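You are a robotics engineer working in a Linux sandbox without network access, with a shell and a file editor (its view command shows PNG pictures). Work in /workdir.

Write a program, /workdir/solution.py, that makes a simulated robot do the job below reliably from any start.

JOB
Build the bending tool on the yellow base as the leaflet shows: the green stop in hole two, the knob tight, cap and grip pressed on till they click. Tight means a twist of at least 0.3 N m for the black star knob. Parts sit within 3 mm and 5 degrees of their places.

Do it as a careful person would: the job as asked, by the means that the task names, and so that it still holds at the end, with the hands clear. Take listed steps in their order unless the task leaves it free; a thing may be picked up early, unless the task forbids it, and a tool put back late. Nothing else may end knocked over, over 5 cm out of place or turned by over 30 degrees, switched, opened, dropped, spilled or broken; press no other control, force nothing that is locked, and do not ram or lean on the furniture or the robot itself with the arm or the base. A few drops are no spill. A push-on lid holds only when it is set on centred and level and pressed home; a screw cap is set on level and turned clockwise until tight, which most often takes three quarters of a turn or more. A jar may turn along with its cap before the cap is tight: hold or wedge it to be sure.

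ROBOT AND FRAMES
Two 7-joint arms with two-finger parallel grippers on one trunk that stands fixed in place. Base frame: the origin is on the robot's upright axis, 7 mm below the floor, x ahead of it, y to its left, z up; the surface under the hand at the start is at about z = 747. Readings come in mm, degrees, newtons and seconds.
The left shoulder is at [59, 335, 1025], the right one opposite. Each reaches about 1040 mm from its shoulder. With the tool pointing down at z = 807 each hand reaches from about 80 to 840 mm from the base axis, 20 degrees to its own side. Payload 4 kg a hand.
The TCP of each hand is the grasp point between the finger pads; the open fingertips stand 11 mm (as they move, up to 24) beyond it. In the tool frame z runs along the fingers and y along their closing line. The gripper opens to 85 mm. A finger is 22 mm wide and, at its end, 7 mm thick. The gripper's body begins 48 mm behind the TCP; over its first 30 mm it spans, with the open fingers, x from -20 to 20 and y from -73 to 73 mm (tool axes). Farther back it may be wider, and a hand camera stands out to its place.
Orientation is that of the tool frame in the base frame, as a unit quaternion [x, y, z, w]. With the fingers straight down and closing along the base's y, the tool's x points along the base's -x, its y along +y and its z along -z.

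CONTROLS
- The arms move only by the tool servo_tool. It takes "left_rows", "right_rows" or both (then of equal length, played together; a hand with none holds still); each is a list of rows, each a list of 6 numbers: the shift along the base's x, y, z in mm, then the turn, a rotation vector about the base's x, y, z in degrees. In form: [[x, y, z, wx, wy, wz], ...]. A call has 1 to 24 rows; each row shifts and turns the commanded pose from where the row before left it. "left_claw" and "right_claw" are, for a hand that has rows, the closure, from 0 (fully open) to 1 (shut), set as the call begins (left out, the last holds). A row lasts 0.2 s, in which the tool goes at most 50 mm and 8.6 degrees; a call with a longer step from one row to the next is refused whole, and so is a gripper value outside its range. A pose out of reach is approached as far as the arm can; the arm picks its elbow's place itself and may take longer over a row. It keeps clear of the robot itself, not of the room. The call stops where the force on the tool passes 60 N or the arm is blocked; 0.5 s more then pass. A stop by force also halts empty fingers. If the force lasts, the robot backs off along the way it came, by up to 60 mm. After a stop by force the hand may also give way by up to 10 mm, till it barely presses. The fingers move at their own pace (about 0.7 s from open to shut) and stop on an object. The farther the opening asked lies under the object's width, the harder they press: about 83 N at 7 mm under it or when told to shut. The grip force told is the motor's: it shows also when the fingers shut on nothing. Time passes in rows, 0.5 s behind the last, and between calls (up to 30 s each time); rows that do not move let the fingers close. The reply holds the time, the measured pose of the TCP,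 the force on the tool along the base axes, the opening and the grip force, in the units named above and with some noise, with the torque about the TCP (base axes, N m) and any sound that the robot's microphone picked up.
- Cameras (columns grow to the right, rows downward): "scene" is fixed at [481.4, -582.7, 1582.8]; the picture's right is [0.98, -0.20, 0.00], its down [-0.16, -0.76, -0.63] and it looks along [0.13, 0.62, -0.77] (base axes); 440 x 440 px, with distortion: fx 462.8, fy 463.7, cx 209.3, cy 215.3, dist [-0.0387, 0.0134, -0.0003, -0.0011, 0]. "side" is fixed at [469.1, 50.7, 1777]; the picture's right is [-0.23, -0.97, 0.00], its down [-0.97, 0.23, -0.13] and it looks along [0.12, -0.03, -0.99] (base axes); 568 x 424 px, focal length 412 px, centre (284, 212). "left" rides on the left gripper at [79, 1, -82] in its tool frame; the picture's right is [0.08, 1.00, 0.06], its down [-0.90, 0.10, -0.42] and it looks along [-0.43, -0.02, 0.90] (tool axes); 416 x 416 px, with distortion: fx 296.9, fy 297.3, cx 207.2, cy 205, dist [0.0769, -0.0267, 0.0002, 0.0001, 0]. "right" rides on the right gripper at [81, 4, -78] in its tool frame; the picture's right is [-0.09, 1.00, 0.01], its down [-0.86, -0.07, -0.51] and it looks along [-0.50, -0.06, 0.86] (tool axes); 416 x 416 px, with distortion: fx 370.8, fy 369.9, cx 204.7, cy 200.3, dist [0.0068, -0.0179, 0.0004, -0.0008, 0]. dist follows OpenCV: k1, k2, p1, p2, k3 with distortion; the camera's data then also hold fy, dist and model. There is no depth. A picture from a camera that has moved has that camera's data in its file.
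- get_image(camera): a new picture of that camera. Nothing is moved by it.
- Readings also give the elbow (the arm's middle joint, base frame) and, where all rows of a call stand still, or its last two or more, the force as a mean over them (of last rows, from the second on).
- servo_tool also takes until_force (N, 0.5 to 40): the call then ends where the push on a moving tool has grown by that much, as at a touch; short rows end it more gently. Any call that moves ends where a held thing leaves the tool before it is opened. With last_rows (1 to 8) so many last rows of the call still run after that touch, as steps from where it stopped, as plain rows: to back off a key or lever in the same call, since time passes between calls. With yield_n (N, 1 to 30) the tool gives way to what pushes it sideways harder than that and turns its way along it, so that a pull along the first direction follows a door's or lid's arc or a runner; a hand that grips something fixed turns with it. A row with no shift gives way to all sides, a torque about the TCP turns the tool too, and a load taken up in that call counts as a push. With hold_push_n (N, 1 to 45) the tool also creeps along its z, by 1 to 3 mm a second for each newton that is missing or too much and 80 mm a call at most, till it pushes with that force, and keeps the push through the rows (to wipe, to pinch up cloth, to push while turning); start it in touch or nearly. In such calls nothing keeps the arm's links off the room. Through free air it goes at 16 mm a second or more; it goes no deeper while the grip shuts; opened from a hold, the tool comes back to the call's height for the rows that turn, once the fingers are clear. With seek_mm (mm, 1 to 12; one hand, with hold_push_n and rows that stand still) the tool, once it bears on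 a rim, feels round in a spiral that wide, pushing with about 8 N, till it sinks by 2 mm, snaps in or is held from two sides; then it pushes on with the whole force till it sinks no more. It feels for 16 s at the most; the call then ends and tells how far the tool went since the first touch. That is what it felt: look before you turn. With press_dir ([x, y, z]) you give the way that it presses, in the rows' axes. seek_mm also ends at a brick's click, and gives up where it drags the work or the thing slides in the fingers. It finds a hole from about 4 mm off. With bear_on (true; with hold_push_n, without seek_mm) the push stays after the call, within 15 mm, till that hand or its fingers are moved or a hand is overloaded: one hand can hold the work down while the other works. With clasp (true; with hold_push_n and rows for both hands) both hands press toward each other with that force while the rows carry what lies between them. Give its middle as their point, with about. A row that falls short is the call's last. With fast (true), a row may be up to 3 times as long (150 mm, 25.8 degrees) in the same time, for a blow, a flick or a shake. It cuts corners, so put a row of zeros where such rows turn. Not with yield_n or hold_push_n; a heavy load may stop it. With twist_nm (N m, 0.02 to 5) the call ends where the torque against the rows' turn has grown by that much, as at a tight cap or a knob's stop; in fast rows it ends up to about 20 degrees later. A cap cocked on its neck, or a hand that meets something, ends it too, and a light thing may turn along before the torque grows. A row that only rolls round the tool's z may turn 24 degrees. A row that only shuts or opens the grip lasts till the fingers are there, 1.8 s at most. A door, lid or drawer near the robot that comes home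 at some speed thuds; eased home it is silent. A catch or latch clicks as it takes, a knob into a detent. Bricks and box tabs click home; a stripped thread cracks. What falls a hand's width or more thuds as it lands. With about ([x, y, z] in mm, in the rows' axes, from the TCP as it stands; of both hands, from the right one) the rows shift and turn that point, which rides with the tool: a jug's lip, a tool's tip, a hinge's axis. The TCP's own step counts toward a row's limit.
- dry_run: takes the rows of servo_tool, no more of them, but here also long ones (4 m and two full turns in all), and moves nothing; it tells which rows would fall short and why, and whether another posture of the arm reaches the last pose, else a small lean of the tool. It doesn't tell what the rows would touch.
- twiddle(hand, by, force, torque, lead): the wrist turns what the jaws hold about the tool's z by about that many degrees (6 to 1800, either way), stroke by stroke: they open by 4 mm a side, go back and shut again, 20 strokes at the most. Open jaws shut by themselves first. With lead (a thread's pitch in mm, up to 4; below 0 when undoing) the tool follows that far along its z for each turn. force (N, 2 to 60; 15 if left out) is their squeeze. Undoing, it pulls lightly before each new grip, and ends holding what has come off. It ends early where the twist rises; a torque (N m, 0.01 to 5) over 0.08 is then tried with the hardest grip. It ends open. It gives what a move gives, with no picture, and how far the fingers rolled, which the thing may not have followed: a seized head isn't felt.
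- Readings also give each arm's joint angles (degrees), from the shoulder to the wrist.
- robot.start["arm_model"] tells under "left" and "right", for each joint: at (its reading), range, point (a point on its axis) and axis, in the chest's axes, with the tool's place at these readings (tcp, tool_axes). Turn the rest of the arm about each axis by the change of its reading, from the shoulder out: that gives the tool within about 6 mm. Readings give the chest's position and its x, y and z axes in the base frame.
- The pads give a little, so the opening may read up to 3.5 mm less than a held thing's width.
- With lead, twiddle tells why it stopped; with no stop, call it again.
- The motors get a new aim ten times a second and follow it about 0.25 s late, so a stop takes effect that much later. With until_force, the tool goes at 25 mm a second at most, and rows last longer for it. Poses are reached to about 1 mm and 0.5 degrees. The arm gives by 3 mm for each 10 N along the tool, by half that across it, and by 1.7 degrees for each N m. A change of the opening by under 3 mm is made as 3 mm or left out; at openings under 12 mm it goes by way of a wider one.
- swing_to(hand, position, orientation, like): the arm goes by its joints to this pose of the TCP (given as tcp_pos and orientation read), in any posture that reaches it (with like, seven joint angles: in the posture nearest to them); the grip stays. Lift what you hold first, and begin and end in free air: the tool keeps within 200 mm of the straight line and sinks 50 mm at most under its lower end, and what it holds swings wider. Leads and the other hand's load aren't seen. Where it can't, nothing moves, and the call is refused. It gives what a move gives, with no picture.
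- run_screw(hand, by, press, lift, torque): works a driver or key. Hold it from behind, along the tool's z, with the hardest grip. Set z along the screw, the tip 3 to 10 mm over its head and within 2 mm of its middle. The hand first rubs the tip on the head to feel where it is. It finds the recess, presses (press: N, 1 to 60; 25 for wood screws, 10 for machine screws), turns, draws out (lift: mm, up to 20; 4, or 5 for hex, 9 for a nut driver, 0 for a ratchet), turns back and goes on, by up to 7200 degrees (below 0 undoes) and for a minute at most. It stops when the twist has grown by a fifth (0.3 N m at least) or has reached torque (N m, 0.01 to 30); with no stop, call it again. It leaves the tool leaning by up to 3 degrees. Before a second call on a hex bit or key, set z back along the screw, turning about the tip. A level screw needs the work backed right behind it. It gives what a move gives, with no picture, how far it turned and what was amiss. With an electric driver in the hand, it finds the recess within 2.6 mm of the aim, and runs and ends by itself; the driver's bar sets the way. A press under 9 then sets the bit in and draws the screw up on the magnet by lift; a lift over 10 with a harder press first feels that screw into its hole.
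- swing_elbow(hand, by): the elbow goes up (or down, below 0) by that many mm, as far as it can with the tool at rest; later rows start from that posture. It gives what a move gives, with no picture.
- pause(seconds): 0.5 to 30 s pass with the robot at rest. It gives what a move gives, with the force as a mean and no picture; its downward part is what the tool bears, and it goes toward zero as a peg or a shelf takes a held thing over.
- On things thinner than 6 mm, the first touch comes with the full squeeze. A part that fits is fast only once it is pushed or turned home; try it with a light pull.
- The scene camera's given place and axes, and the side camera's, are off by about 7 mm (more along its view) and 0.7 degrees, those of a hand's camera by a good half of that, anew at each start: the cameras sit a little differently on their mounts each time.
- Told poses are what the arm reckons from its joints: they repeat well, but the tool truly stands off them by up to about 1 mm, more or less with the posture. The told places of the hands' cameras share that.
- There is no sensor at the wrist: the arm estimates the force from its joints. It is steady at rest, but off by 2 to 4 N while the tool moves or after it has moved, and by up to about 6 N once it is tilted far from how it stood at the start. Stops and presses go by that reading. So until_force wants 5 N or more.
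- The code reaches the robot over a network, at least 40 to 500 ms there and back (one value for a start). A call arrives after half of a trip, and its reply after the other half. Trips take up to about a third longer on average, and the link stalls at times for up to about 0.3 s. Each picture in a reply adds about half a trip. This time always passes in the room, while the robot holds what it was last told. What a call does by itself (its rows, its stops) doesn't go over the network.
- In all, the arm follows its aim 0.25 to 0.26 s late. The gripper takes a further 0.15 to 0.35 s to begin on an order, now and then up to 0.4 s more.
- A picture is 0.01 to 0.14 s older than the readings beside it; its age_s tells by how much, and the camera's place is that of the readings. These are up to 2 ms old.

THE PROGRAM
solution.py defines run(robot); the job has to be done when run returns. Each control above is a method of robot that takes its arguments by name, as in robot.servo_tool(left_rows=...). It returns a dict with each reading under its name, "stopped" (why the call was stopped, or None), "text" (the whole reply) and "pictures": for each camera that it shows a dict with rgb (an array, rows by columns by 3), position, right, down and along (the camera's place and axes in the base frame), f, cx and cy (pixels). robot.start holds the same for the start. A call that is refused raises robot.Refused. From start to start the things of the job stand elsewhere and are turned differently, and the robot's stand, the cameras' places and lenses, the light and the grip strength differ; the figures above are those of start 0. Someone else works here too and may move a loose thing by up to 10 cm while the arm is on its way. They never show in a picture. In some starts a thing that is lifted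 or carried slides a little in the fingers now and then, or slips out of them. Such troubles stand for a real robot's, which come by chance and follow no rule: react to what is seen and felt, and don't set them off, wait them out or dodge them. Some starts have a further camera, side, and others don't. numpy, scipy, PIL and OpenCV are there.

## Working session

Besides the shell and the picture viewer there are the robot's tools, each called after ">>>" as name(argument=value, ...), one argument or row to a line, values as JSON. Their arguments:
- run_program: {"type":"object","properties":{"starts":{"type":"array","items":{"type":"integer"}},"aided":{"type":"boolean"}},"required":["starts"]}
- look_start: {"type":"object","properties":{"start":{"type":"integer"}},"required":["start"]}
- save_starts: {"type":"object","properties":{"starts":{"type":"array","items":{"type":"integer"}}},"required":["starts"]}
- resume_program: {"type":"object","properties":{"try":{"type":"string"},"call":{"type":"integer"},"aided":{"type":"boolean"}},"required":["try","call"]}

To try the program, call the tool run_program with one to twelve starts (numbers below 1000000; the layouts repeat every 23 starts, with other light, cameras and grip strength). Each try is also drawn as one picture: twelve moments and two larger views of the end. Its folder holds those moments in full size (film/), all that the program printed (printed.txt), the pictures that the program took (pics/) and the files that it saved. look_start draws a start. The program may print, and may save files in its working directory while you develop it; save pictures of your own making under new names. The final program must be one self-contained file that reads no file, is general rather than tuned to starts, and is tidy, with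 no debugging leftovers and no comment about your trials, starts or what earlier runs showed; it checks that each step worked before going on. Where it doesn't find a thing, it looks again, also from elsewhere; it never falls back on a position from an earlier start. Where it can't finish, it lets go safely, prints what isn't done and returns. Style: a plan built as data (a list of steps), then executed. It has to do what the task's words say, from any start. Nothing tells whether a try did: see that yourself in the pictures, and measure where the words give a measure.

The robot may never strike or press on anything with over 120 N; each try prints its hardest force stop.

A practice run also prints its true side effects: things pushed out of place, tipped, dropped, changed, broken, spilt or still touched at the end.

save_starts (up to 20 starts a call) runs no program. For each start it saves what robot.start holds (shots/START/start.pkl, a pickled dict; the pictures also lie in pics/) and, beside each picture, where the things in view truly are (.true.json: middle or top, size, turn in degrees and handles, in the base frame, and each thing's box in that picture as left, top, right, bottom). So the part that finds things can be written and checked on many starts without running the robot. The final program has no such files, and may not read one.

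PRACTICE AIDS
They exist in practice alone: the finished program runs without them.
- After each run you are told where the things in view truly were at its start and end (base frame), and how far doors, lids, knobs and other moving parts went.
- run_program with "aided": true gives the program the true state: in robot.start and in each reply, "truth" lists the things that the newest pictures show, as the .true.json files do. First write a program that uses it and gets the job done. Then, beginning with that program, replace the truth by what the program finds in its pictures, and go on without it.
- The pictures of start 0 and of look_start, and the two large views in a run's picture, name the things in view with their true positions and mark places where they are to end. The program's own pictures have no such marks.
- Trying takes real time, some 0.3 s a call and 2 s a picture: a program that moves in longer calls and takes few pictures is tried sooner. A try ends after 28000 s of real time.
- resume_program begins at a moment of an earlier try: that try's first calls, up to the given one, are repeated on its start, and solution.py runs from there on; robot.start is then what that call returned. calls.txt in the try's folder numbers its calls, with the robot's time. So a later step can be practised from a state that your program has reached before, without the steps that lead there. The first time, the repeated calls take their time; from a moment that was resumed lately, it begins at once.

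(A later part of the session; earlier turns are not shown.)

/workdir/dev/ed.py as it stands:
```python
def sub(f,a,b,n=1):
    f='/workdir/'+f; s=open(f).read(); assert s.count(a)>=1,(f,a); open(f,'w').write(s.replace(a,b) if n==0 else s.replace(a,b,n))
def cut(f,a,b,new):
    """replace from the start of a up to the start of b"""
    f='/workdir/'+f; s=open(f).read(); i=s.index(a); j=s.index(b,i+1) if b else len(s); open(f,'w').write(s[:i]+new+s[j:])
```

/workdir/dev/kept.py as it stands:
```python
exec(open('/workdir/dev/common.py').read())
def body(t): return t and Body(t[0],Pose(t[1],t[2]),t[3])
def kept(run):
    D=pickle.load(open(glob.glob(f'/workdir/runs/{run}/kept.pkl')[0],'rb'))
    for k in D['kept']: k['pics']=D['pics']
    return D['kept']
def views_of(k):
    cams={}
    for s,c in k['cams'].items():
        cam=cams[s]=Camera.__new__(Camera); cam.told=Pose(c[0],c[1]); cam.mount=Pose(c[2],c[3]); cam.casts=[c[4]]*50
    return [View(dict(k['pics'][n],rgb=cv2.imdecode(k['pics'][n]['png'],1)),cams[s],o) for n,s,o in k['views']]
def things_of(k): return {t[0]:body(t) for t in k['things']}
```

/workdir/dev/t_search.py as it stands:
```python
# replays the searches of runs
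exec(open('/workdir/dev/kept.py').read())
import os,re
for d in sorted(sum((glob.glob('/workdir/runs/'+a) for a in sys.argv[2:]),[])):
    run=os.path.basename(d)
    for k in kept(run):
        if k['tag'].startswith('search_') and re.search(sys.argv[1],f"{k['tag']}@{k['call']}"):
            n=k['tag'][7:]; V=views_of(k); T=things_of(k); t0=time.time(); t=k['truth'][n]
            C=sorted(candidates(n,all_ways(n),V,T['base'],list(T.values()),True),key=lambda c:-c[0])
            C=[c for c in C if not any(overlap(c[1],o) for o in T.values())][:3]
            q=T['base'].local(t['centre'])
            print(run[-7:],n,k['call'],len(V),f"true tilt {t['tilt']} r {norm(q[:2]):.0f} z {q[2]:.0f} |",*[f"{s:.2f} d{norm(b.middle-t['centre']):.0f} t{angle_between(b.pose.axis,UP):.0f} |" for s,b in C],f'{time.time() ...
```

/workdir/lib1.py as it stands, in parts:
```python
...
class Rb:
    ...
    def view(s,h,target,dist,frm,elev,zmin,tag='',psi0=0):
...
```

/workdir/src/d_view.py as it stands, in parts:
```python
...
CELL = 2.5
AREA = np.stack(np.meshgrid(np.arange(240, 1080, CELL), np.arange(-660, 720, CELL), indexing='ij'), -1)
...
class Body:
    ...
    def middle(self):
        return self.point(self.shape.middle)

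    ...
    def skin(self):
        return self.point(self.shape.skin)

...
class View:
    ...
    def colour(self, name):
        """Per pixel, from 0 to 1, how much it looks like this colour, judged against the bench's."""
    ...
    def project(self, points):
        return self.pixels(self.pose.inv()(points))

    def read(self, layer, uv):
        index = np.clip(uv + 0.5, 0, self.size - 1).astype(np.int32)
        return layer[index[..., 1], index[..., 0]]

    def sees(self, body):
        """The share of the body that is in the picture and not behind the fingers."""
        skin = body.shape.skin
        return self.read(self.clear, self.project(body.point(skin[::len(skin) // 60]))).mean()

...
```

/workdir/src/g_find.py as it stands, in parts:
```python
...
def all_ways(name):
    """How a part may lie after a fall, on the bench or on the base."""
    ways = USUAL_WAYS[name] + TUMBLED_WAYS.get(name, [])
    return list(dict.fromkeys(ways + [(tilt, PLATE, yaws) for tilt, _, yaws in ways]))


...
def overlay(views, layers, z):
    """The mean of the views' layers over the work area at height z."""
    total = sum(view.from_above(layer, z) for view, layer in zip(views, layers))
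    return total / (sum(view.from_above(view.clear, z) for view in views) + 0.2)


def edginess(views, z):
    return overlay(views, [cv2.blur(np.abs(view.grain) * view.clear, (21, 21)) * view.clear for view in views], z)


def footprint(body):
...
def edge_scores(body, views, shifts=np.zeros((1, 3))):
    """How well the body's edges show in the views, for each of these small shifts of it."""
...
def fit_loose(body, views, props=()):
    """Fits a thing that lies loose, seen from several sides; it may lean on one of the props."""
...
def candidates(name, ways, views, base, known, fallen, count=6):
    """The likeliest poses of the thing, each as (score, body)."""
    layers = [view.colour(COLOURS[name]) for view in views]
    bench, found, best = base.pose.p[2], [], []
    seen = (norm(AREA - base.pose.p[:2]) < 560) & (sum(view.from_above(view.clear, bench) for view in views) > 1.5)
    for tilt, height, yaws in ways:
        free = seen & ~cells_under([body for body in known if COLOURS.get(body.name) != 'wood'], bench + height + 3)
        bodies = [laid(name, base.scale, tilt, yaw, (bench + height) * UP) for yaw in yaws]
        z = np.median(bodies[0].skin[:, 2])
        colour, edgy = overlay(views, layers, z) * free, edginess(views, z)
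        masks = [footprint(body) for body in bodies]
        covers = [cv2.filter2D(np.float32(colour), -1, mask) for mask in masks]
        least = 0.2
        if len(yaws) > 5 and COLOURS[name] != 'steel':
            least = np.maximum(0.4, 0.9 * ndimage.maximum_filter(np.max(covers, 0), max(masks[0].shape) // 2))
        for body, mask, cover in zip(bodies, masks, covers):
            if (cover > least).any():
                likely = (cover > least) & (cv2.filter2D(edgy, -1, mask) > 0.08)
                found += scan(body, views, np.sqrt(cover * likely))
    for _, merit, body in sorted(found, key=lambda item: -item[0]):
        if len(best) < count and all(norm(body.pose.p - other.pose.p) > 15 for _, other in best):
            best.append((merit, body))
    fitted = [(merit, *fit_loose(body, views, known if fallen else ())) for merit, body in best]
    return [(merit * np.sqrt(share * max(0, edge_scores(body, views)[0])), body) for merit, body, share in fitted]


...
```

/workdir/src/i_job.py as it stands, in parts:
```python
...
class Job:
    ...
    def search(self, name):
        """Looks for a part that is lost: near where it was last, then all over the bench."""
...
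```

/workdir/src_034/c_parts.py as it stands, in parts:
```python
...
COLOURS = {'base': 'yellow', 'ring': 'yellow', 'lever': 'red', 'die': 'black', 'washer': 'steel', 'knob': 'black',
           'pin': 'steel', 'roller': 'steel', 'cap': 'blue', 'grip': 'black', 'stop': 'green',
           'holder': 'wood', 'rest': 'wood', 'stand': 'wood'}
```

```bash
cd /workdir && export OMP_NUM_THREADS=1 && ./lg 035_start22 660 1000 "hover|parked" | head -40; timeout 500 python dev/t_search.py 'pin@(7|8|9)..$' 035_start22
```

```text
666 locate pin [842.01 237.19 746.65] [-0.23 -0.6 2.76] 0.00 0.49 [0.43] err [0. -0.8 1.9] tilt 0
666 fit pin left cost 0.98 pick yaw 1 slant 24 [663. 26. 27. 43. 24.] place [604. -84. 780.] yaw 41 slant 25 [682. 26. 41. 77. 103.]
671 track 45 [0.14 -0.1 -0.] 0.00 0.56 err [0.1 -0.9 1.9] tilt 0
674 track 15 [-0.4 -0.16 -0.] -0.00 0.52 err [-0.3 -1.1 1.9] tilt 0
678 shut -0.30 11.50 11.86 51.1 [-1.05 0.02 -0.] 0.46 err [-1.3 -0.1 1.9] tilt 0
682 hold 0.19 [-0.05 0.03 0.02] 0.46 11.50 -1.70 err [-0.3 0.2 -1.7] tilt 0
684 !! heard thud
685 INJECT drop pin [726.3 82.3 966.]
685 SETBACK injected 
689 == step 5 pin
817 found pin [610.19 -550.1 744.] 0.00 0.18 err [-132.8 -621.1 13.2] tilt 104
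824 lever 0 0.15 [-0.08 -0.12 0.06] 0.63 True err [-0.3 -0.3 0.3] tilt 1
824 askew 0.15
837 locate pin [607.78 -549.82 746.13] [-2.41 0.28 2.12] 0.00 0.23 [0.17] err [-135.2 -620.8 15.4] tilt 104
964 found pin [610.43 -550.14 744.26] 0.00 0.19 err [-132.6 -621.1 13.5] tilt 104
977 locate pin [607.61 -549.8 747.44] [-2.82 0.35 3.18] 0.00 0.21 [0.17] err [-135.4 -620.8 16.7] tilt 104
start22 pin 703 4 true tilt 104 r 173 z 9 | 0.10 d278 t0 | 0.10 d222 t104 | 0.09 d197 t103 | 2s
start22 pin 760 18 true tilt 104 r 173 z 9 | 0.13 d663 t0 | 0.13 d641 t0 | 0.13 d669 t0 | 8s
start22 pin 817 18 true tilt 104 r 173 z 9 | 0.18 d635 t0 | 0.17 d664 t0 | 0.16 d649 t0 | 5s
start22 pin 850 4 true tilt 104 r 173 z 9 | 0.15 d658 t103 | 0.14 d648 t0 | 0.14 d666 t0 | 3s
start22 pin 907 18 true tilt 104 r 173 z 9 | 0.16 d651 t0 | 0.13 d639 t0 | 0.13 d665 t0 | 10s
start22 pin 964 18 true tilt 104 r 173 z 9 | 0.19 d635 t0 | 0.17 d664 t0 | 0.15 d624 t103 | 4s
start22 pin 990 4 true tilt 104 r 173 z 9 | 0.16 d656 t103 | 0.15 d651 t0 | 0.13 d667 t0 | 3s
```

```bash
cd /workdir && export OMP_NUM_THREADS=1 && cat > dev/t7.py <<'EOF'
exec(open('/workdir/dev/kept.py').read())
import re
run,tag=sys.argv[1:3]
k=[k for k in kept(run) if re.search(tag,f"{k['tag']}@{k['call']}")][0]
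n=k['tag'][7:]; V=views_of(k); T=things_of(k); t=k['truth'][n]; print(t)
ims=[]
for v,(num,s,o) in zip(V,k['views']):
    uv=v.project(np.array(t['centre'],float))
    if not v.read(v.clear,uv): continue
    rgb=cv2.imdecode(k['pics'][num]['png'],1)
    h=int(sys.argv[3]) if len(sys.argv)>3 else 60
    im=cv2.getRectSubPix(rgb,(2*h,2*h),tuple(map(float,uv)))
    c=cv2.getRectSubPix(np.float32(v.colour(COLOURS[n])),(2*h,2*h),tuple(map(float,uv)))
    ims.append(np.vstack([cv2.resize(im,(300,300),interpolation=cv2.INTER_CUBIC),cv2.resize(np.dstack([np.uint8(np.clip(c,0,1)*255)]*3),(300,300))]))
cv2.imwrite('/workdir/pics/m.png',np.hstack(ims[:5])[...,::-1])
EOF
python dev/t7.py 035_start22 search_pin@703; cat src/d_view.py
```

```text
{'name': 'roller pin', 'centre': [743.0, 71.0, 754.0], 'size': [22.0, 22.0, 46.0], 'yaw': -20.0, 'tilt': 104, 'foot_top_z': [734.0, 774.0]}


# ---------------------------------------------------------------- pictures

CELL = 2.5
AREA = np.stack(np.meshgrid(np.arange(240, 1080, CELL), np.arange(-660, 720, CELL), indexing='ij'), -1)


def fingertip(opening):
    """How far the fingertips stand beyond the TCP at this opening."""
    return np.sqrt(57.15 ** 2 - (opening / 2 - 5.5) ** 2) - 33.2


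def pads(opening):
    """The finger pads as a body in the tool frame."""
    corners = [(fingertip(opening) - 4, -7, -90), (fingertip(opening) - 4, 7, 0)]
    outline = np.vstack([4 * heading(a + np.arange(0, 91, 15.))[:, :2] + (u, v) for u, v, a in corners]
                        + [[fingertip(opening) - 37.5, v] for v in (11, -11)])
    shape = Shape(Prism(outline, opening / 2, opening / 2 + 6.5, bevel=0),
                  Prism(outline, -opening / 2 - 6.5, -opening / 2, bevel=0))
    return Body('pads', Pose(R=np.c_[UP, X, Y]), 1.0, shape)


class Body:
    """A shape with a pose and a size."""

    def __init__(self, name, pose, scale, shape=None):
        self.name, self.pose, self.scale = name, pose, scale
        self.shape = shape or SHAPES[name]

    def at(self, pose):
        return Body(self.name, pose, self.scale, self.shape)

    def point(self, local):
        return self.pose(np.asarray(local, float) * self.scale)

    @property
    def middle(self):
        return self.point(self.shape.middle)

    @property
    def skin(self):
        return self.point(self.shape.skin)

    def bottom(self):
        return self.skin[:, 2].min()

    def local(self, points):
        return self.pose.inv()(points) / self.scale

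    def edges(self, eye):
        points, ways = self.shape.edges(self.local(eye))
        return self.point(points), ways @ self.pose.R.T

    def hides(self, points, eye):
        return self.shape.hides(self.local(points), self.local(eye))


class Camera:
    """A hand's camera: where it is told to sit on the tool, and where it was found to sit."""

    def __init__(self, picture, tool):
        self.told = self.mount = tool.inv() @ camera_pose(picture)
        self.casts = []


def camera_pose(picture):
    axes = np.c_[picture['right'], picture['down'], picture['along']]
    return Pose(picture['position'], Rotation.from_matrix(axes).as_matrix())


class View:
    """A picture from a hand's camera, freed of its distortion."""

    def __init__(self, picture, camera, opening):
        self.camera, self.opening = camera, opening
        self.tool = camera_pose(picture) @ camera.told.inv()
        self.focal = np.array([picture['f'], picture.get('fy', picture['f'])])
        self.middle = np.array([picture['cx'], picture['cy']])
        self.size = np.array(picture['rgb'].shape[1::-1])
        self.lens = np.vstack([np.c_[np.diag(self.focal), self.middle], UP])
        distortion = np.array(picture.get('dist', np.zeros(5)), float)
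        u, v = cv2.initUndistortRectifyMap(self.lens, distortion, None, self.lens, tuple(self.size), cv2.CV_32FC1)
        straight = cv2.remap(np.float32(picture['rgb']), u, v, cv2.INTER_CUBIC, borderMode=cv2.BORDER_REPLICATE)
        self.rgb = cv2.GaussianBlur(np.clip(straight, 0, 255), (0, 0), 0.8)
        self.framed = (np.minimum(u, v) > 2) & (u < self.size[0] - 3) & (v < self.size[1] - 3)
        self.framed[[0, -1]] = self.framed[:, [0, -1]] = False
        self.mask_fingers()
        self.grain = self.edge_directions()
        self.tint = np.log(self.rgb + 8) @ np.float32([[1 / 3, 1, 0], [1 / 3, -1, 1], [1 / 3, 0, -1]])
        self.usual = np.median(self.tint[self.clear][::7], 0)
        camera.casts.append(self.usual[1:])

    def colour(self, name):
        """Per pixel, from 0 to 1, how much it looks like this colour, judged against the bench's."""
        light, red, yellow = np.moveaxis(self.tint - np.float32([self.usual[0], *np.median(self.camera.casts, 0)]), 2, 0)
        return self.clear * {
            'black': lambda: ramp(light, -0.2, -0.55) * ramp(np.hypot(red + 0.1, yellow + 0.1), 0.4, 0.25),
            'steel': lambda: ramp(red + yellow, -0.03, -0.13) * ramp(red + yellow, -0.7, -0.5) * ramp(light, -0.8, -0.5),
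            'wood': lambda: ramp(red + yellow, 0.05, 0.18) * ramp(red, 0.35, 0.25),
            'yellow': lambda: ramp(yellow, 0.1, 0.4) * ramp(np.abs(red - 0.15), 0.4, 0.25),
            'red': lambda: ramp(red, 0.25, 0.45) * ramp(yellow - red, 0.1, -0.1),
            'green': lambda: ramp(red, -0.15, -0.35) * ramp(yellow, -0.15, 0),
            'blue': lambda: ramp(yellow, -0.25, -0.4) * ramp(red, -0.1, -0.2),
        }[name]()

    def edge_directions(self):
        """Per pixel a complex number: its angle is twice the edge's, its size near 1 on a clear edge."""
        du, dv = (cv2.Sobel(self.rgb, cv2.CV_32F, *order) / 8 for order in ((1, 0), (0, 1)))
        faint = 0.015 * (norm(self.rgb) + 30)
        grain = np.sum((dv - 1j * du) ** 2, 2) / (np.sum(du ** 2 + dv ** 2, 2) + faint ** 2)
        return grain.astype(np.complex64)

    @property
    def pose(self):
        return self.tool @ self.camera.mount

    @property
    def sightline(self):
        """A frame between the pads whose z points away from the camera."""
        return self.tool @ Pose(15 * UP, turn(swing(UP, 15 * UP - self.camera.mount.p)))

    def pixels(self, in_camera):
        return in_camera[..., :2] / np.maximum(in_camera[..., 2:], 1) * self.focal + self.middle

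    def project(self, points):
        return self.pixels(self.pose.inv()(points))

    def read(self, layer, uv):
        index = np.clip(uv + 0.5, 0, self.size - 1).astype(np.int32)
        return layer[index[..., 1], index[..., 0]]

    def sees(self, body):
        """The share of the body that is in the picture and not behind the fingers."""
        skin = body.shape.skin
        return self.read(self.clear, self.project(body.point(skin[::len(skin) // 60]))).mean()

    def from_above(self, layer, z):
        """The layer as it would look laid over the work area at height z."""
        to_camera = self.pose.inv()
        plane = np.c_[CELL * to_camera.R[:, 1], CELL * to_camera.R[:, 0], to_camera([*AREA[0, 0], z])]
        return cv2.warpPerspective(np.float32(layer), self.lens @ plane, AREA.shape[1::-1],
                                   flags=cv2.INTER_LINEAR | cv2.WARP_INVERSE_MAP)

    def mask_fingers(self, margin=1.2):
        clear = self.framed.astype(np.uint8)
        half, tip = self.opening / 2, fingertip(self.opening)
        boxes = (((-11, 11), (half, half + 6.5), (tip - 38, tip)),
                 ((-8, 8), (half + 6, half + 14), (tip - 45, tip - 4)),
                 ((-20, 20), (min(half + 4, 20), max(half + 25, 62)), (-70, tip - 40)),
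                 ((-36, 36), (0, 45), (-80, -56)))
        for side, box in itertools.product((1, -1), boxes):
            corners = np.array(list(itertools.product(*(np.array(box) + [-margin, margin])))) * [1, side, 1]
            cv2.fillConvexPoly(clear, cv2.convexHull(np.int32(np.rint(self.project(self.tool(corners))))), 0)
        self.clear = clear.astype(bool)

    def find_edges(self, points, ways, reach, mask):
        """For each edge point: how many pixels off the picture's edge lies, how sure that is, and how
        the pixel moves across the edge as the point moves."""
        pose = self.pose
        q = pose.inv()(points)
        uv = self.pixels(q)
        along = unit(self.project(points + 0.1 * ways) - uv)
        across = along[:, ::-1] * [1, -1]
        steps = np.arange(-reach - 1, reach + 1.01, 0.5)
        profile = 0
        for side in (-1, 0, 1):
            at = np.float32((uv + side * along)[:, None] + across[:, None] * steps[:, None])
            profile += cv2.remap(self.rgb, at[..., 0], at[..., 1], cv2.INTER_LINEAR, borderMode=cv2.BORDER_REPLICATE) / 3
        slope = norm(profile[:, 2:] - profile[:, :-2]) / (norm(profile.mean(1))[:, None] + 30)
        before, peak, after, steps = slope[:, :-2], slope[:, 1:-1], slope[:, 2:], steps[2:-2]
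        merit = peak * np.exp(-(steps / reach) ** 2) * (peak >= before) * (peak >= after) * self.read(mask, at[:, 2:-2])
        best = np.arange(len(uv)), merit.argmax(1)
        before, peak, after = before[best], peak[best], after[best]
        offset = steps[best[1]] + np.clip(0.25 * (before - after) / np.minimum(before - 2 * peak + after, -1e-6), -1, 1)
        weight = peak ** 2 / (peak ** 2 + 0.035 ** 2) * (merit[best] > 0) * self.read(mask, uv)
        gain = across * self.focal / np.maximum(q[:, 2:], 1)
        gain = np.c_[gain, -np.sum(gain * q[:, :2], 1) / np.maximum(q[:, 2], 1)]
        return offset, weight, gain @ pose.R.T
```

View /workdir/pics/m.png

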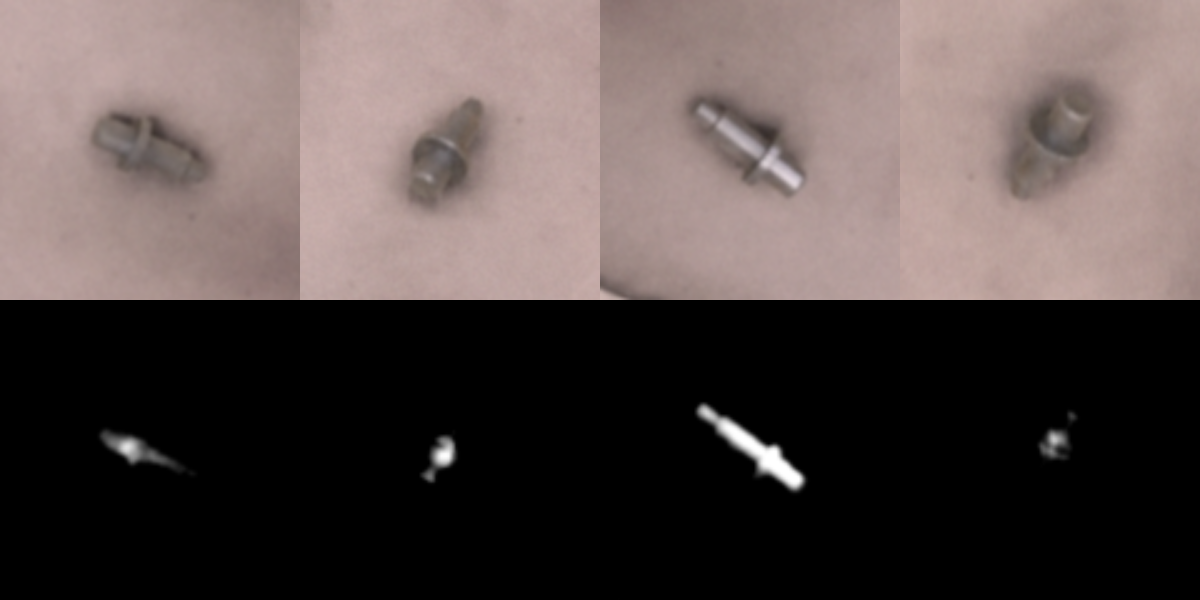

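```bash
cd /workdir && export OMP_NUM_THREADS=1 && python - <<'EOF'
exec(open('dev/ed.py').read())
sub('src/g_find.py',"""    layers = [view.colour(COLOURS[name]) for view in views]
    bench, found""","""    mirroring = 0.7 * (fallen and COLOURS[name] == 'steel')
    layers = [np.maximum(view.colour(COLOURS[name]), mirroring * view.colour('black')) for view in views]
    bench, found""")
EOF
./build.sh dev/tail.py; ls runs | tr '\n' ' ' | tail -c 900; echo; (timeout 500 python dev/t_search.py 'pin@(7|8)..$' 035_start22 &  timeout 550 python dev/t_search.py '(pin|roller|washer)@' '035_start2[3-9]' '035_start3*' '03[34]_*'; wait)
```

```text
17_start4 017_start5 017_start6 017_start7 017_start8 017_start9 018_start1 019_start1 019_start2 019_start5 019_start9 020_start5 021_start5 022_start5 023_start1 023_start2 023_start5 023_start9 024_start1 024_start10 024_start2 024_start9 025_start0 025_start1 025_start11 025_start12 025_start13 025_start14 025_start3 025_start4 025_start5 025_start6 025_start7 025_start8 026_start13 026_start14 026_start4 026_start5 026_start6 026_start7 026_start8 027_start6 028_start6 029_start5 030_start4 031_start7 032_start14 032_start4 032_start5 032_start6 032_start7 032_start8 033_start15 033_start16 033_start17 033_start18 033_start19 033_start20 033_start21 033_start22 033_start7 034_start1 034_start10 034_start12 034_start17 034_start22 034_start7 035_start22 035_start23 035_start25 035_start26 035_start27 035_start28 035_start29 035_start31 035_start32 035_start34 035_start35 035_start36 
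start10 roller 584 4 true tilt 0 r 155 z 9 | 0.58 d1 t0 | 0.28 d229 t90 | 0.24 d6 t90 | 3s
start22 pin 703 4 true tilt 104 r 173 z 9 | 0.22 d1 t103 | 0.18 d245 t103 | 0.17 d270 t103 | 4s
start12 roller 930 4 true tilt 90 r 105 z 16 | 0.41 d0 t90 | 0.27 d290 t90 | 0.20 d4 t0 | 3s
start12 roller 987 18 true tilt 90 r 105 z 16 | 0.45 d1 t90 | 0.26 d9 t0 | 0.21 d329 t90 | 12s
start25 washer 400 4 true tilt 0 r 164 z 4 | 0.64 d2 t0 | 0.23 d228 t0 | 0.19 d229 t0 | 1s
start26 washer 428 4 true tilt 0 r 195 z 6 | 0.67 d1 t0 | 0.15 d17 t0 | 0.13 d256 t14 | 2s
start26 roller 933 4 true tilt 90 r 259 z 16 | 0.40 d1 t90 | 0.24 d5 t0 | 0.18 d9 t90 | 3s
start22 pin 760 18 true tilt 104 r 173 z 9 | 0.17 d646 t0 | 0.16 d643 t0 | 0.00 d656 t0 | 25s
start27 pin 833 4 true tilt 0 r 74 z 44 | 0.41 d2 t0 | 0.22 d384 t103 | 0.17 d446 t104 | 10s
start27 roller 950 4 true tilt 0 r 153 z 10 | 0.62 d1 t0 | 0.29 d5 t90 | 0.22 d220 t90 | 3s
start28 washer 498 4 true tilt 16 r 265 z 11 | 0.67 d2 t15 | 0.13 d212 t0 | 1s
start32 pin 807 4 true tilt 0 r 112 z 23 | 0.43 d1 t0 | 0.14 d318 t103 | 0.13 d383 t103 | 6s
start32 roller 923 4 true tilt 90 r 303 z 15 | 0.47 d1 t90 | 0.21 d10 t0 | 0.19 d220 t90 | 2s
start35 washer 502 4 true tilt 0 r 206 z 11 | 0.66 d1 t0 | 0.51 d2 t0 | 0.20 d266 t0 | 2s
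start35 roller 1036 4 true tilt 90 r 127 z 16 | 0.51 d1 t90 | 0.40 d292 t90 | 0.27 d7 t0 | 2s
start22 pin 817 18 true tilt 104 r 173 z 9 | 0.19 d635 t0 | 0.19 d648 t104 | 0.17 d664 t0 | 23s
start36 washer 440 4 true tilt 9 r 203 z 8 | 0.58 d1 t0 | 0.22 d278 t0 | 0.21 d17 t0 | 2s
start36 washer 516 4 true tilt 0 r 154 z 3 | 0.60 d1 t0 | 0.19 d226 t0 | 0.15 d230 t0 | 1s
start36 pin 862 4 true tilt 104 r 313 z 9 | 0.39 d1 t104 | 0.18 d12 t103 | 0.17 d379 t104 | 3s
start22 pin 850 4 true tilt 104 r 173 z 9 | 0.17 d654 t104 | 0.15 d638 t0 | 0.14 d666 t0 | 8s
```

```bash
cd /workdir && export OMP_NUM_THREADS=1 && cat > dev/t8.py <<'EOF'
exec(open('/workdir/dev/kept.py').read())
K=[k for k in kept('035_start22') if k['tag']=='search_pin'][:4]
b=None
for k in K:
    V=views_of(k); T=things_of(k); base=T['base']
    if b is None: b=max(candidates('pin',all_ways('pin'),V,base,list(T.values()),True),key=lambda c:c[0])[1]
    s,share=fit_loose(b,V); z=np.median(b.skin[:,2]); m=footprint(b); ij=tuple(np.rint((b.middle[:2]-AREA[0,0])/CELL).astype(int))
    cov=lambda L: cv2.filter2D(np.float32(overlay(V,L,z)),-1,m)[ij]
    print(k['call'],'seen by',sum(v.sees(b)>0 for v in V),'share',round(share,2),'edge',edge_scores(s,V),'steel',cov([v.colour('steel') for v in V]),'black',cov([v.colour('black') for v in V]),'edgy',cv2.filter2D(edginess(V,z),-1,m)[ij])
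    for v in V:
        if v.sees(b):
            t=v.read(v.tint,v.project(b.skin[::5]))-np.float32([v.usual[0], *np.median(v.camera.casts, 0)]); print('   ',np.percentile(t,[25,50,75],axis=0).T.round(2).tolist())
EOF
python dev/t8.py | sed 's/\(\.[0-9][0-9]\)[0-9]*/\1/g'; cat src/e_fit.py
```

```text
703 seen by 4 share 0.37 edge [0.33] steel 0.14 black 0.40 edgy 0.70
    [[-0.41, -0.33, -0.27], [-0.05, -0.04, -0.02], [-0.0, 0.02, 0.03]]
    [[-0.48, -0.4, -0.34], [-0.04, -0.03, -0.01], [0.01, 0.02, 0.04]]
    [[-0.31, -0.2, 0.02], [-0.07, -0.04, -0.03], [-0.04, -0.0, 0.01]]
    [[-0.57, -0.46, -0.38], [-0.05, -0.03, -0.02], [0.01, 0.03, 0.04]]
760 seen by 4 share 0.44 edge [0.23] steel 0.15 black 0.36 edgy 0.72
    [[-0.45, -0.37, -0.32], [-0.05, -0.03, -0.01], [0.0, 0.02, 0.03]]
    [[-0.57, -0.48, -0.43], [-0.04, -0.03, -0.01], [0.01, 0.02, 0.03]]
    [[-0.26, -0.17, -0.04], [-0.06, -0.04, -0.02], [-0.03, -0.0, 0.02]]
    [[-0.39, -0.25, -0.11], [-0.05, -0.04, -0.02], [-0.02, 0.0, 0.03]]
817 seen by 6 share 0.44 edge [0.32] steel 0.17 black 0.39 edgy 0.73
    [[-0.25, -0.1, 0.05], [-0.07, -0.04, -0.02], [-0.04, 0.0, 0.03]]
    [[-0.31, -0.13, 0.07], [-0.09, -0.05, -0.02], [-0.04, -0.0, 0.02]]
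    [[-0.58, -0.47, -0.41], [-0.04, -0.03, -0.01], [0.02, 0.03, 0.04]]
    [[-0.53, -0.45, -0.38], [-0.04, -0.03, -0.01], [0.01, 0.02, 0.04]]
    [[-0.34, -0.29, -0.24], [-0.05, -0.03, -0.02], [-0.01, 0.01, 0.02]]
    [[-0.52, -0.44, -0.39], [-0.05, -0.03, -0.02], [0.0, 0.02, 0.03]]
850 seen by 0 share 0.0 edge [0.] steel 0.0 black 0.0 edgy 0.0


# ---------------------------------------------------------------- fitting shapes to pictures

def visible_edges(body, view, others=()):
    eye = view.pose.p
    points, ways = body.edges(eye)
    seen = view.read(view.framed, view.project(points))
    for other in others:
        seen[seen] = ~other.hides(points[seen], eye)
    return points[seen], ways[seen]


def robust_step(rows, offsets, weights, spread, drift, reach):
    """The step that best explains the offsets; drift is the way already gone, spread its likely size."""
    rows, offsets, weights = np.vstack(rows), np.concatenate(offsets), np.concatenate(weights)
    prior = 1 / np.maximum(spread, 1e-5) ** 2
    step = np.zeros(rows.shape[1])
    for width in np.array([1, 0.5, 0.3, 0.25]) * reach:
        weighted = rows.T * (weights / (1 + ((offsets - rows @ step) / width) ** 2))
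        step = np.linalg.solve(weighted @ rows + np.diag(prior), weighted @ offsets - prior * drift)
    return step


def fit(body, views, shift, tilt=(0, 0, 0), others=(), reaches=(5, 4, 3, 2.5), frame=None):
    """Moves the body until its edges lie on those in the views. shift and tilt are how far it is likely
    to be off along and about the axes of the frame. Gives the body and the share of its edges found."""
    frame = frame or body.pose
    drift, share = np.zeros(6), 0.0
    for reach in reaches:
        rows, offsets, weights, count = [], [], [], 0
        pivot = frame(drift[:3])
        for view in views:
            points, ways = visible_edges(body, view, others)
            if len(points):
                offset, weight, gain = view.find_edges(points, ways, reach, view.clear)
                rows.append(np.c_[gain @ frame.R, np.radians(np.cross(points - pivot, gain)) @ frame.R])
                offsets.append(offset)
                weights.append(weight)
                count += view.read(view.clear, view.project(points)).sum()
        if count < 10:
            return body, 0.0
        step = robust_step(rows, offsets, weights, np.r_[shift, tilt], drift, reach)
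        drift += step
        body = body.at(body.pose.turned(frame.R @ step[3:], pivot).shifted(frame.R @ step[:3]))
        left = np.concatenate(offsets) - np.vstack(rows) @ step
        share = np.sum(np.concatenate(weights) * np.exp(-(left / 1.2) ** 2)) / count
    return body, share


def calibrate(base, views, reaches):
    """Fits the base's pose and size, and with them the cameras' mounts, to the base and the fingers."""
    cameras = list(dict.fromkeys(view.camera for view in views))
    spread = np.r_[50, 50, 50, 30, 0.1, np.tile([5, 5, 5, 0.6, 0.6, 0.6], len(cameras)), np.full(3 * len(views), 0.25)]
    first_view = 5 + 6 * len(cameras)
    drift = np.zeros(len(spread))
    for reach in reaches:
        rows, offsets, weights = [], [], []
        for k, view in enumerate(views):
            fingers = pads(view.opening)
            mount, own = 5 + 6 * cameras.index(view.camera), first_view + 3 * k
            for body, mask in ((base, view.clear), (fingers.at(view.tool @ fingers.pose), view.framed)):
                points, ways = visible_edges(body, view)
                if len(points) < 10:
                    continue
                offset, weight, gain = view.find_edges(points, ways, reach, mask)
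                row = np.zeros((len(points), len(spread)))
                row[:, mount:mount + 3] = -gain @ view.tool.R
                row[:, mount + 3:mount + 6] = -np.radians(np.cross(points - view.tool.p, gain)) @ view.tool.R
                if body is base:
                    arm = points - base.pose.p
                    row[:, :3] = row[:, own:own + 3] = gain
                    row[:, 3], row[:, 4] = np.radians(np.cross(arm, gain)[:, 2]), np.sum(arm * gain, 1)
                rows.append(row)
                offsets.append(offset)
                weights.append(weight if body is base else weight * 0.2)
        step = robust_step(rows, offsets, weights, spread, drift, reach)
        drift[:first_view] += step[:first_view]
        base = base.at(base.pose.turned(step[3] * UP, base.pose.p).shifted(step[:3]))
        base.scale *= 1 + step[4]
        for camera, change in zip(cameras, step[5:first_view].reshape(-1, 6)):
            camera.mount = Pose(change[:3], turn(change[3:])) @ camera.mount
        for view in views:
            view.mask_fingers()
    return base
```

```bash
cd /workdir && export OMP_NUM_THREADS=1 && grep -h -A9 "locate roller.* 90\.\|locate roller.* 89\.\|locate pin.* 10[34]\." runs/03[45]*/log.txt | grep -E "locate|track|shut|hold" | sed -E 's/ +/ /g' | cut -c1-130 | head -30; ./lg 035_start34 150 420 "hover|parked" | head -30; python dev/t7.py 035_start34 search_lever 150
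```

```text
[954 1680s] locate roller [367.7 246.3 747.56] [ 0.28 0.19 -0.18] 90.00 0.58 [0.61] err [-0.3 -0.2 -0.4] tilt 90
[960 1717s] track 45 [ 1.29 -0.5 0. ] 0.13 0.46 err [ 1. -0.8 -0.5] tilt 90
[963 1722s] track 15 [0.4 0.4 0. ] -0.11 0.40 err [ 1.3 -0.5 -0.5] tilt 90
[967 1728s] shut 0.20 32.90 33.59 49.0 [-0.09 0.05 -0. ] 0.60 err [ 1.3 -0.4 0.5] tilt 90
[997 1791s] locate roller [366.84 243.52 747.85] [-2.18 -2.64 0.34] 90.00 0.57 [0.59] err [-0.2 -0.2 -0.2] tilt 90
[1028 1880s] locate roller [366.89 243.6 747.82] [0.05 0.08 0.28] 90.00 0.59 [0.62] err [-0.2 -0.1 -0.2] tilt 90
[1055 1955s] locate roller [366.96 243.68 748.16] [0.07 0.08 0.63] 90.00 0.58 [0.59] err [-0.1 -0. 0.1] tilt 90
[1061 1993s] track 45 [ 0.82 -0.24 -0. ] 1.06 0.40 err [ 0.6 -0.4 -0.5] tilt 90
[1064 1997s] track 15 [ 0.63 -0.16 -0. ] -1.00 0.55 err [ 1.3 -0.4 -0.5] tilt 90
[1068 2002s] shut 0.25 33.20 33.59 49.2 [-0.1 -0.23 0. ] 0.59 err [ 1.3 -0.6 -0.5] tilt 90
[1072 2007s] hold 0.00 [-0. 0.01 -0. ] 0.57 33.20 -1.00 err [-1.3 0. -0.1] tilt 90
[1092 2049s] locate roller [348.26 259.51 748.21] [ 1.32 -2.9 0.66] 90.23 0.49 [0.51] err [-0.2 -0.5 0.2] tilt 90
[1098 2065s] track 45 [-0.88 0.42 0. ] 0.37 0.62 err [-1.1 -0.1 -0.4] tilt 90
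[1101 2069s] track 15 [-0.96 -0.15 0. ] 0.64 0.51 err [-2.1 -0.1 -0.4] tilt 90
[1105 2074s] shut 0.28 32.90 33.59 49.2 [-0.36 -0.63 0. ] 0.42 err [-2.5 -0.4 -0.4] tilt 90
[1109 2079s] hold -0.02 [-0.2 0.03 -0.08] 0.37 32.90 -3.20 err [-2.3 0.8 1.3] tilt 90
[1114 2089s] hold 0.19 [-0.2 0.03 -0.08] 0.40 32.90 -4.20 err [-2.3 -0.1 0.9] tilt 3
[944 1622s] locate roller [384.85 370.05 760.95] [ 0.11 -0.18 0.19] 90.00 0.55 [0.58] err [-0.3 0.6 0.9] tilt 90
[950 1659s] track 45 [-0.17 -0.38 0. ] 2.94 0.72 err [-0.4 0.2 0.8] tilt 90
[953 1662s] track 15 [ 0.11 -0.04 0. ] -0.07 0.68 err [-0.3 0.1 0.8] tilt 90
[957 1667s] shut -0.43 30.40 31.76 82.6 [-0.96 -0.48 0. ] 0.76 err [-1.1 -0.2 -0.2] tilt 90
[961 1672s] hold 0.37 [-0.09 -0.02 -0.01] 0.67 30.40 -2.90 err [ 0.3 -0.2 -0.2] tilt 90
[967 1684s] hold 0.39 [-0.09 -0.02 -0.01] 0.69 30.40 -1.20 err [ 0.7 -0.8 -0.4] tilt 179
[1057 1713s] locate roller [ 612.09 -121.15 753.98] [ 0.02 -0.07 0.39] 90.00 0.61 [0.59] err [-0.5 0.7 -0. ] tilt 90
[1062 1746s] track 45 [-0.87 -0.83 0. ] -0.79 0.74 err [-1.4 -0.1 0. ] tilt 90
[1065 1749s] track 15 [-0.11 0.47 0. ] -1.31 0.69 err [-1.5 0.4 0. ] tilt 90
[1069 1754s] shut 0.04 29.20 30.12 94.5 [ 0.5 -1.03 0. ] 0.65 err [-1. 0.4 0. ] tilt 90
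[1073 1759s] hold -0.02 [-0.01 -0. -0.01] 0.69 29.20 -0.70 err [-1. -0.8 -0.2] tilt 90
[1093 1797s] locate roller [ 561.57 -138.16 753.93] [-1.16 1.09 -0.05] 89.99 0.67 [0.63] err [-0.1 0. -0.1] tilt 90
[1098 1806s] track 45 [ 0.57 -0.09 0. ] 0.87 0.70 err [ 0.3 -0.1 0. ] tilt 90
153 track 45 [0.13 0.29 -0.] 0.00 0.67 err [0.6 -0.4 0.3] tilt 0
156 track 15 [0.08 0.11 0.] 0.00 0.66 err [0.7 -0.3 0.3] tilt 0
160 shut -0.34 36.00 36.94 57.8 [-0.07 0.07 0.] 0.55 err [0.6 -0.2 0.3] tilt 1
164 hold 0.17 [-0. 0.01 0.] 0.68 36.00 0.10 err [-0.1 0.3 0.8] tilt 1
169 hold -0.12 [-0. 0.01 0.] 0.63 36.00 1.60 err [0.2 -0. 0.5] tilt 1
169 sight [0.25 -0.17 0.06] 0.72 0.95
172 hold -0.07 [-0. 0.01 0.] 0.64 36.00 0.00 err [0.3 0.3 -0.] tilt 1
172 sight [0.36 -0.1 0.18] 0.71 0.93
175 hold -0.16 [-0. 0.01 0.] 0.62 36.00 0.00 err [0.6 0.3 0.4] tilt 1
175 sight [0.41 0.01 0.26] 0.72 0.93
177 poke 0 45.36 [-0.76 -0.29 45.36] [-1.9 -0.1 0.6]
180 poke 1 46.16 [-0.26 -0.39 46.16] [-0.7 0.1 0.2]
184 poke 2 -4.04 [-0.56 0.21 -4.04] [-3.9 0. 1.]
197 inspect ring [0.32 -0.37 -0.32] 0.21 0.00 0.65 err [1. -1.3 -0.5] tilt 0
197 == step 1 lever
205 locate die [535.13 -157.88 729.99] [-0.06 -1.3 -0.29] 0.00 0.64 [0.72] err [0.1 -0.9 0.3] tilt 0
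212 locate pin [569.96 97.04 731.03] [-0.12 -0.44 0.46] 0.00 0.51 [0.45] err [1. -1. 1.1] tilt 0
219 locate roller [674.87 -186.28 727.9] [0.52 -1.1 -1.93] 0.00 0.66 [0.7] err [0.9 -1.3 -1.8] tilt 0
219 aside roller inf right cost 0.34 pick yaw -15 slant 0 [635. 29. 18. 59. -39.] place [686. -313. 730.] yaw 45 slant 0 [629. 30. 18. 58. 32.]
225 track 45 [-0.61 1.27 -0.] 0.00 0.61 err [0.3 -0. 0.5] tilt 0
228 track 15 [0.14 -0.17 0.] -0.00 0.65 err [0.4 -0.2 0.5] tilt 0
232 shut -0.58 32.40 32.84 56.6 [0.31 0.29 0.] 0.66 err [-0.3 0.1 0.5] tilt 0
236 hold -0.08 [-0.01 0.01 0.01] 0.63 32.40 -2.10 err [0.6 -0.1 0.5] tilt 0
249 locate roller [686.33 -312.63 730.28] [0.38 0.1 -0.07] 0.22 0.65 [0.73] err [0.3 0.4 0.5] tilt 0
256 locate grip [739.82 -261.52 744.41] [-0.22 0.65 1.03] 90.00 0.73 [0.71] err [-0.1 -0.1 0.4] tilt 90
256 aside grip inf right cost 2.68 pick yaw -81 slant 0 [685. 22. 16. 69. -97.] place [626. -266. 743.] yaw -0 slant 0 [536. 40. 22. 45. -24.]
262 track 45 [0.08 0.2 0.] -18.49 0.78 err [0. 0.2 -0.6] tilt 90
265 track 15 [-0.23 -0.09 0.] 117.54 0.66 err [-0.3 0. -0.6] tilt 90
269 shut -0.22 23.90 26.68 26.8 [0.6 -0.09 -0.] 0.41 err [0.8 0. -0.6] tilt 90
273 hold -0.25 [-0. -0.12 0.01] 0.42 23.90 -0.40 err [0.5 -0.7 -0.5] tilt 90
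{'name': 'bending lever', 'centre': [505.0, -23.0, 748.0], 'size': [215.0, 45.0, 64.0], 'yaw': -93.0, 'tilt': 90, 'foot_top_z': [720.0, 776.0]}
```

View /workdir/pics/m.png

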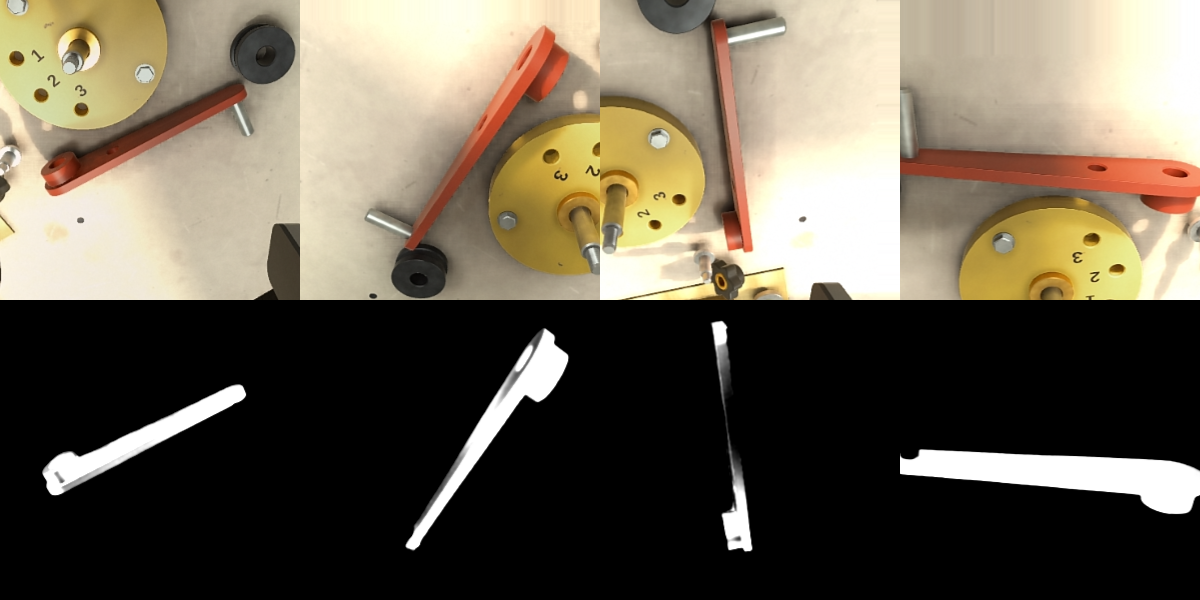

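```bash
cd /workdir && export OMP_NUM_THREADS=1 && cat dev/drops.py | head -30; python dev/drops.py 2>&1 | tail -40 | cut -c1-170
```

```text
import glob,re,sys,numpy as np
def nums(s): return np.array([float(x) for x in re.findall(r'-?\d+\.?\d*',s)])
for f in sorted(sum((glob.glob(f'/workdir/runs/{p}*/log.txt') for p in sys.argv[1:]),[])):
    base=None; n=0; ev=[]
    for l in open(f):
        m=re.match(r'\[(\d+) (\d+)s\] +(.*)',l)
        if not m: continue
        c,t,s=int(m[1]),int(m[2]),m[3]
        if s.startswith('base'): base=nums(s)[:3]
        if s.startswith('locate'): name=s.split()[1]; p=nums(s)[:3]
        if s.startswith('shut') and 'err' in s: t0=t; n+=1
        if 'held thing left' in s and s.startswith('!!') and '[' in s and base is not None:
            q=nums(s[s.index('['):])[:3]
            ev.append(f'DROP {name} t+{t-t0} up {q[2]-base[2]:.0f} from pick {np.hypot(*(q-p)[:2]):.0f} to base {np.hypot(*(q-base)[:2]):.0f}')
        if s.startswith('SLID'): ev.append(f'slid {name} t+{t-t0}')
    print(f.split('/')[3],n,'picks',*ev,sep=' | ')
```

```bash
cd /workdir && export OMP_NUM_THREADS=1 && python dev/drops.py 017 019 023 024 025 026 032 033 034 2>&1 | grep -E "DROP" | cut -c1-150; python dev/drops.py 017 019 023 024 025 026 032 033 034 | wc -l
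```

```text
032_start14 | 13 | picks | DROP grip t+9 up 130 from pick 154 to base 220
032_start7 | 15 | picks | DROP knob t+1404 up 112 from pick 215 to base 30 | DROP knob t+3915 up 123 from pick 165 to base 30 | DROP pin t+3 up 74 fro
033_start17 | 3 | picks | DROP lever t+23 up 80 from pick 185 to base 82
034_start12 | 12 | picks | slid lever t+13 | slid lever t+16 | DROP lever t+35 up 157 from pick 175 to base 194 | slid lever t+5 | slid lever t+17 | D
034_start17 | 14 | picks | DROP ring t+6 up 92 from pick 57 to base 218 | DROP stop t+7 up 102 from pick 109 to base 93
034_start22 | 9 | picks | DROP die t+4 up 70 from pick 2 to base 194 | slid die t+14
034_start7 | 14 | picks | DROP ring t+7 up 117 from pick 134 to base 108
52
```

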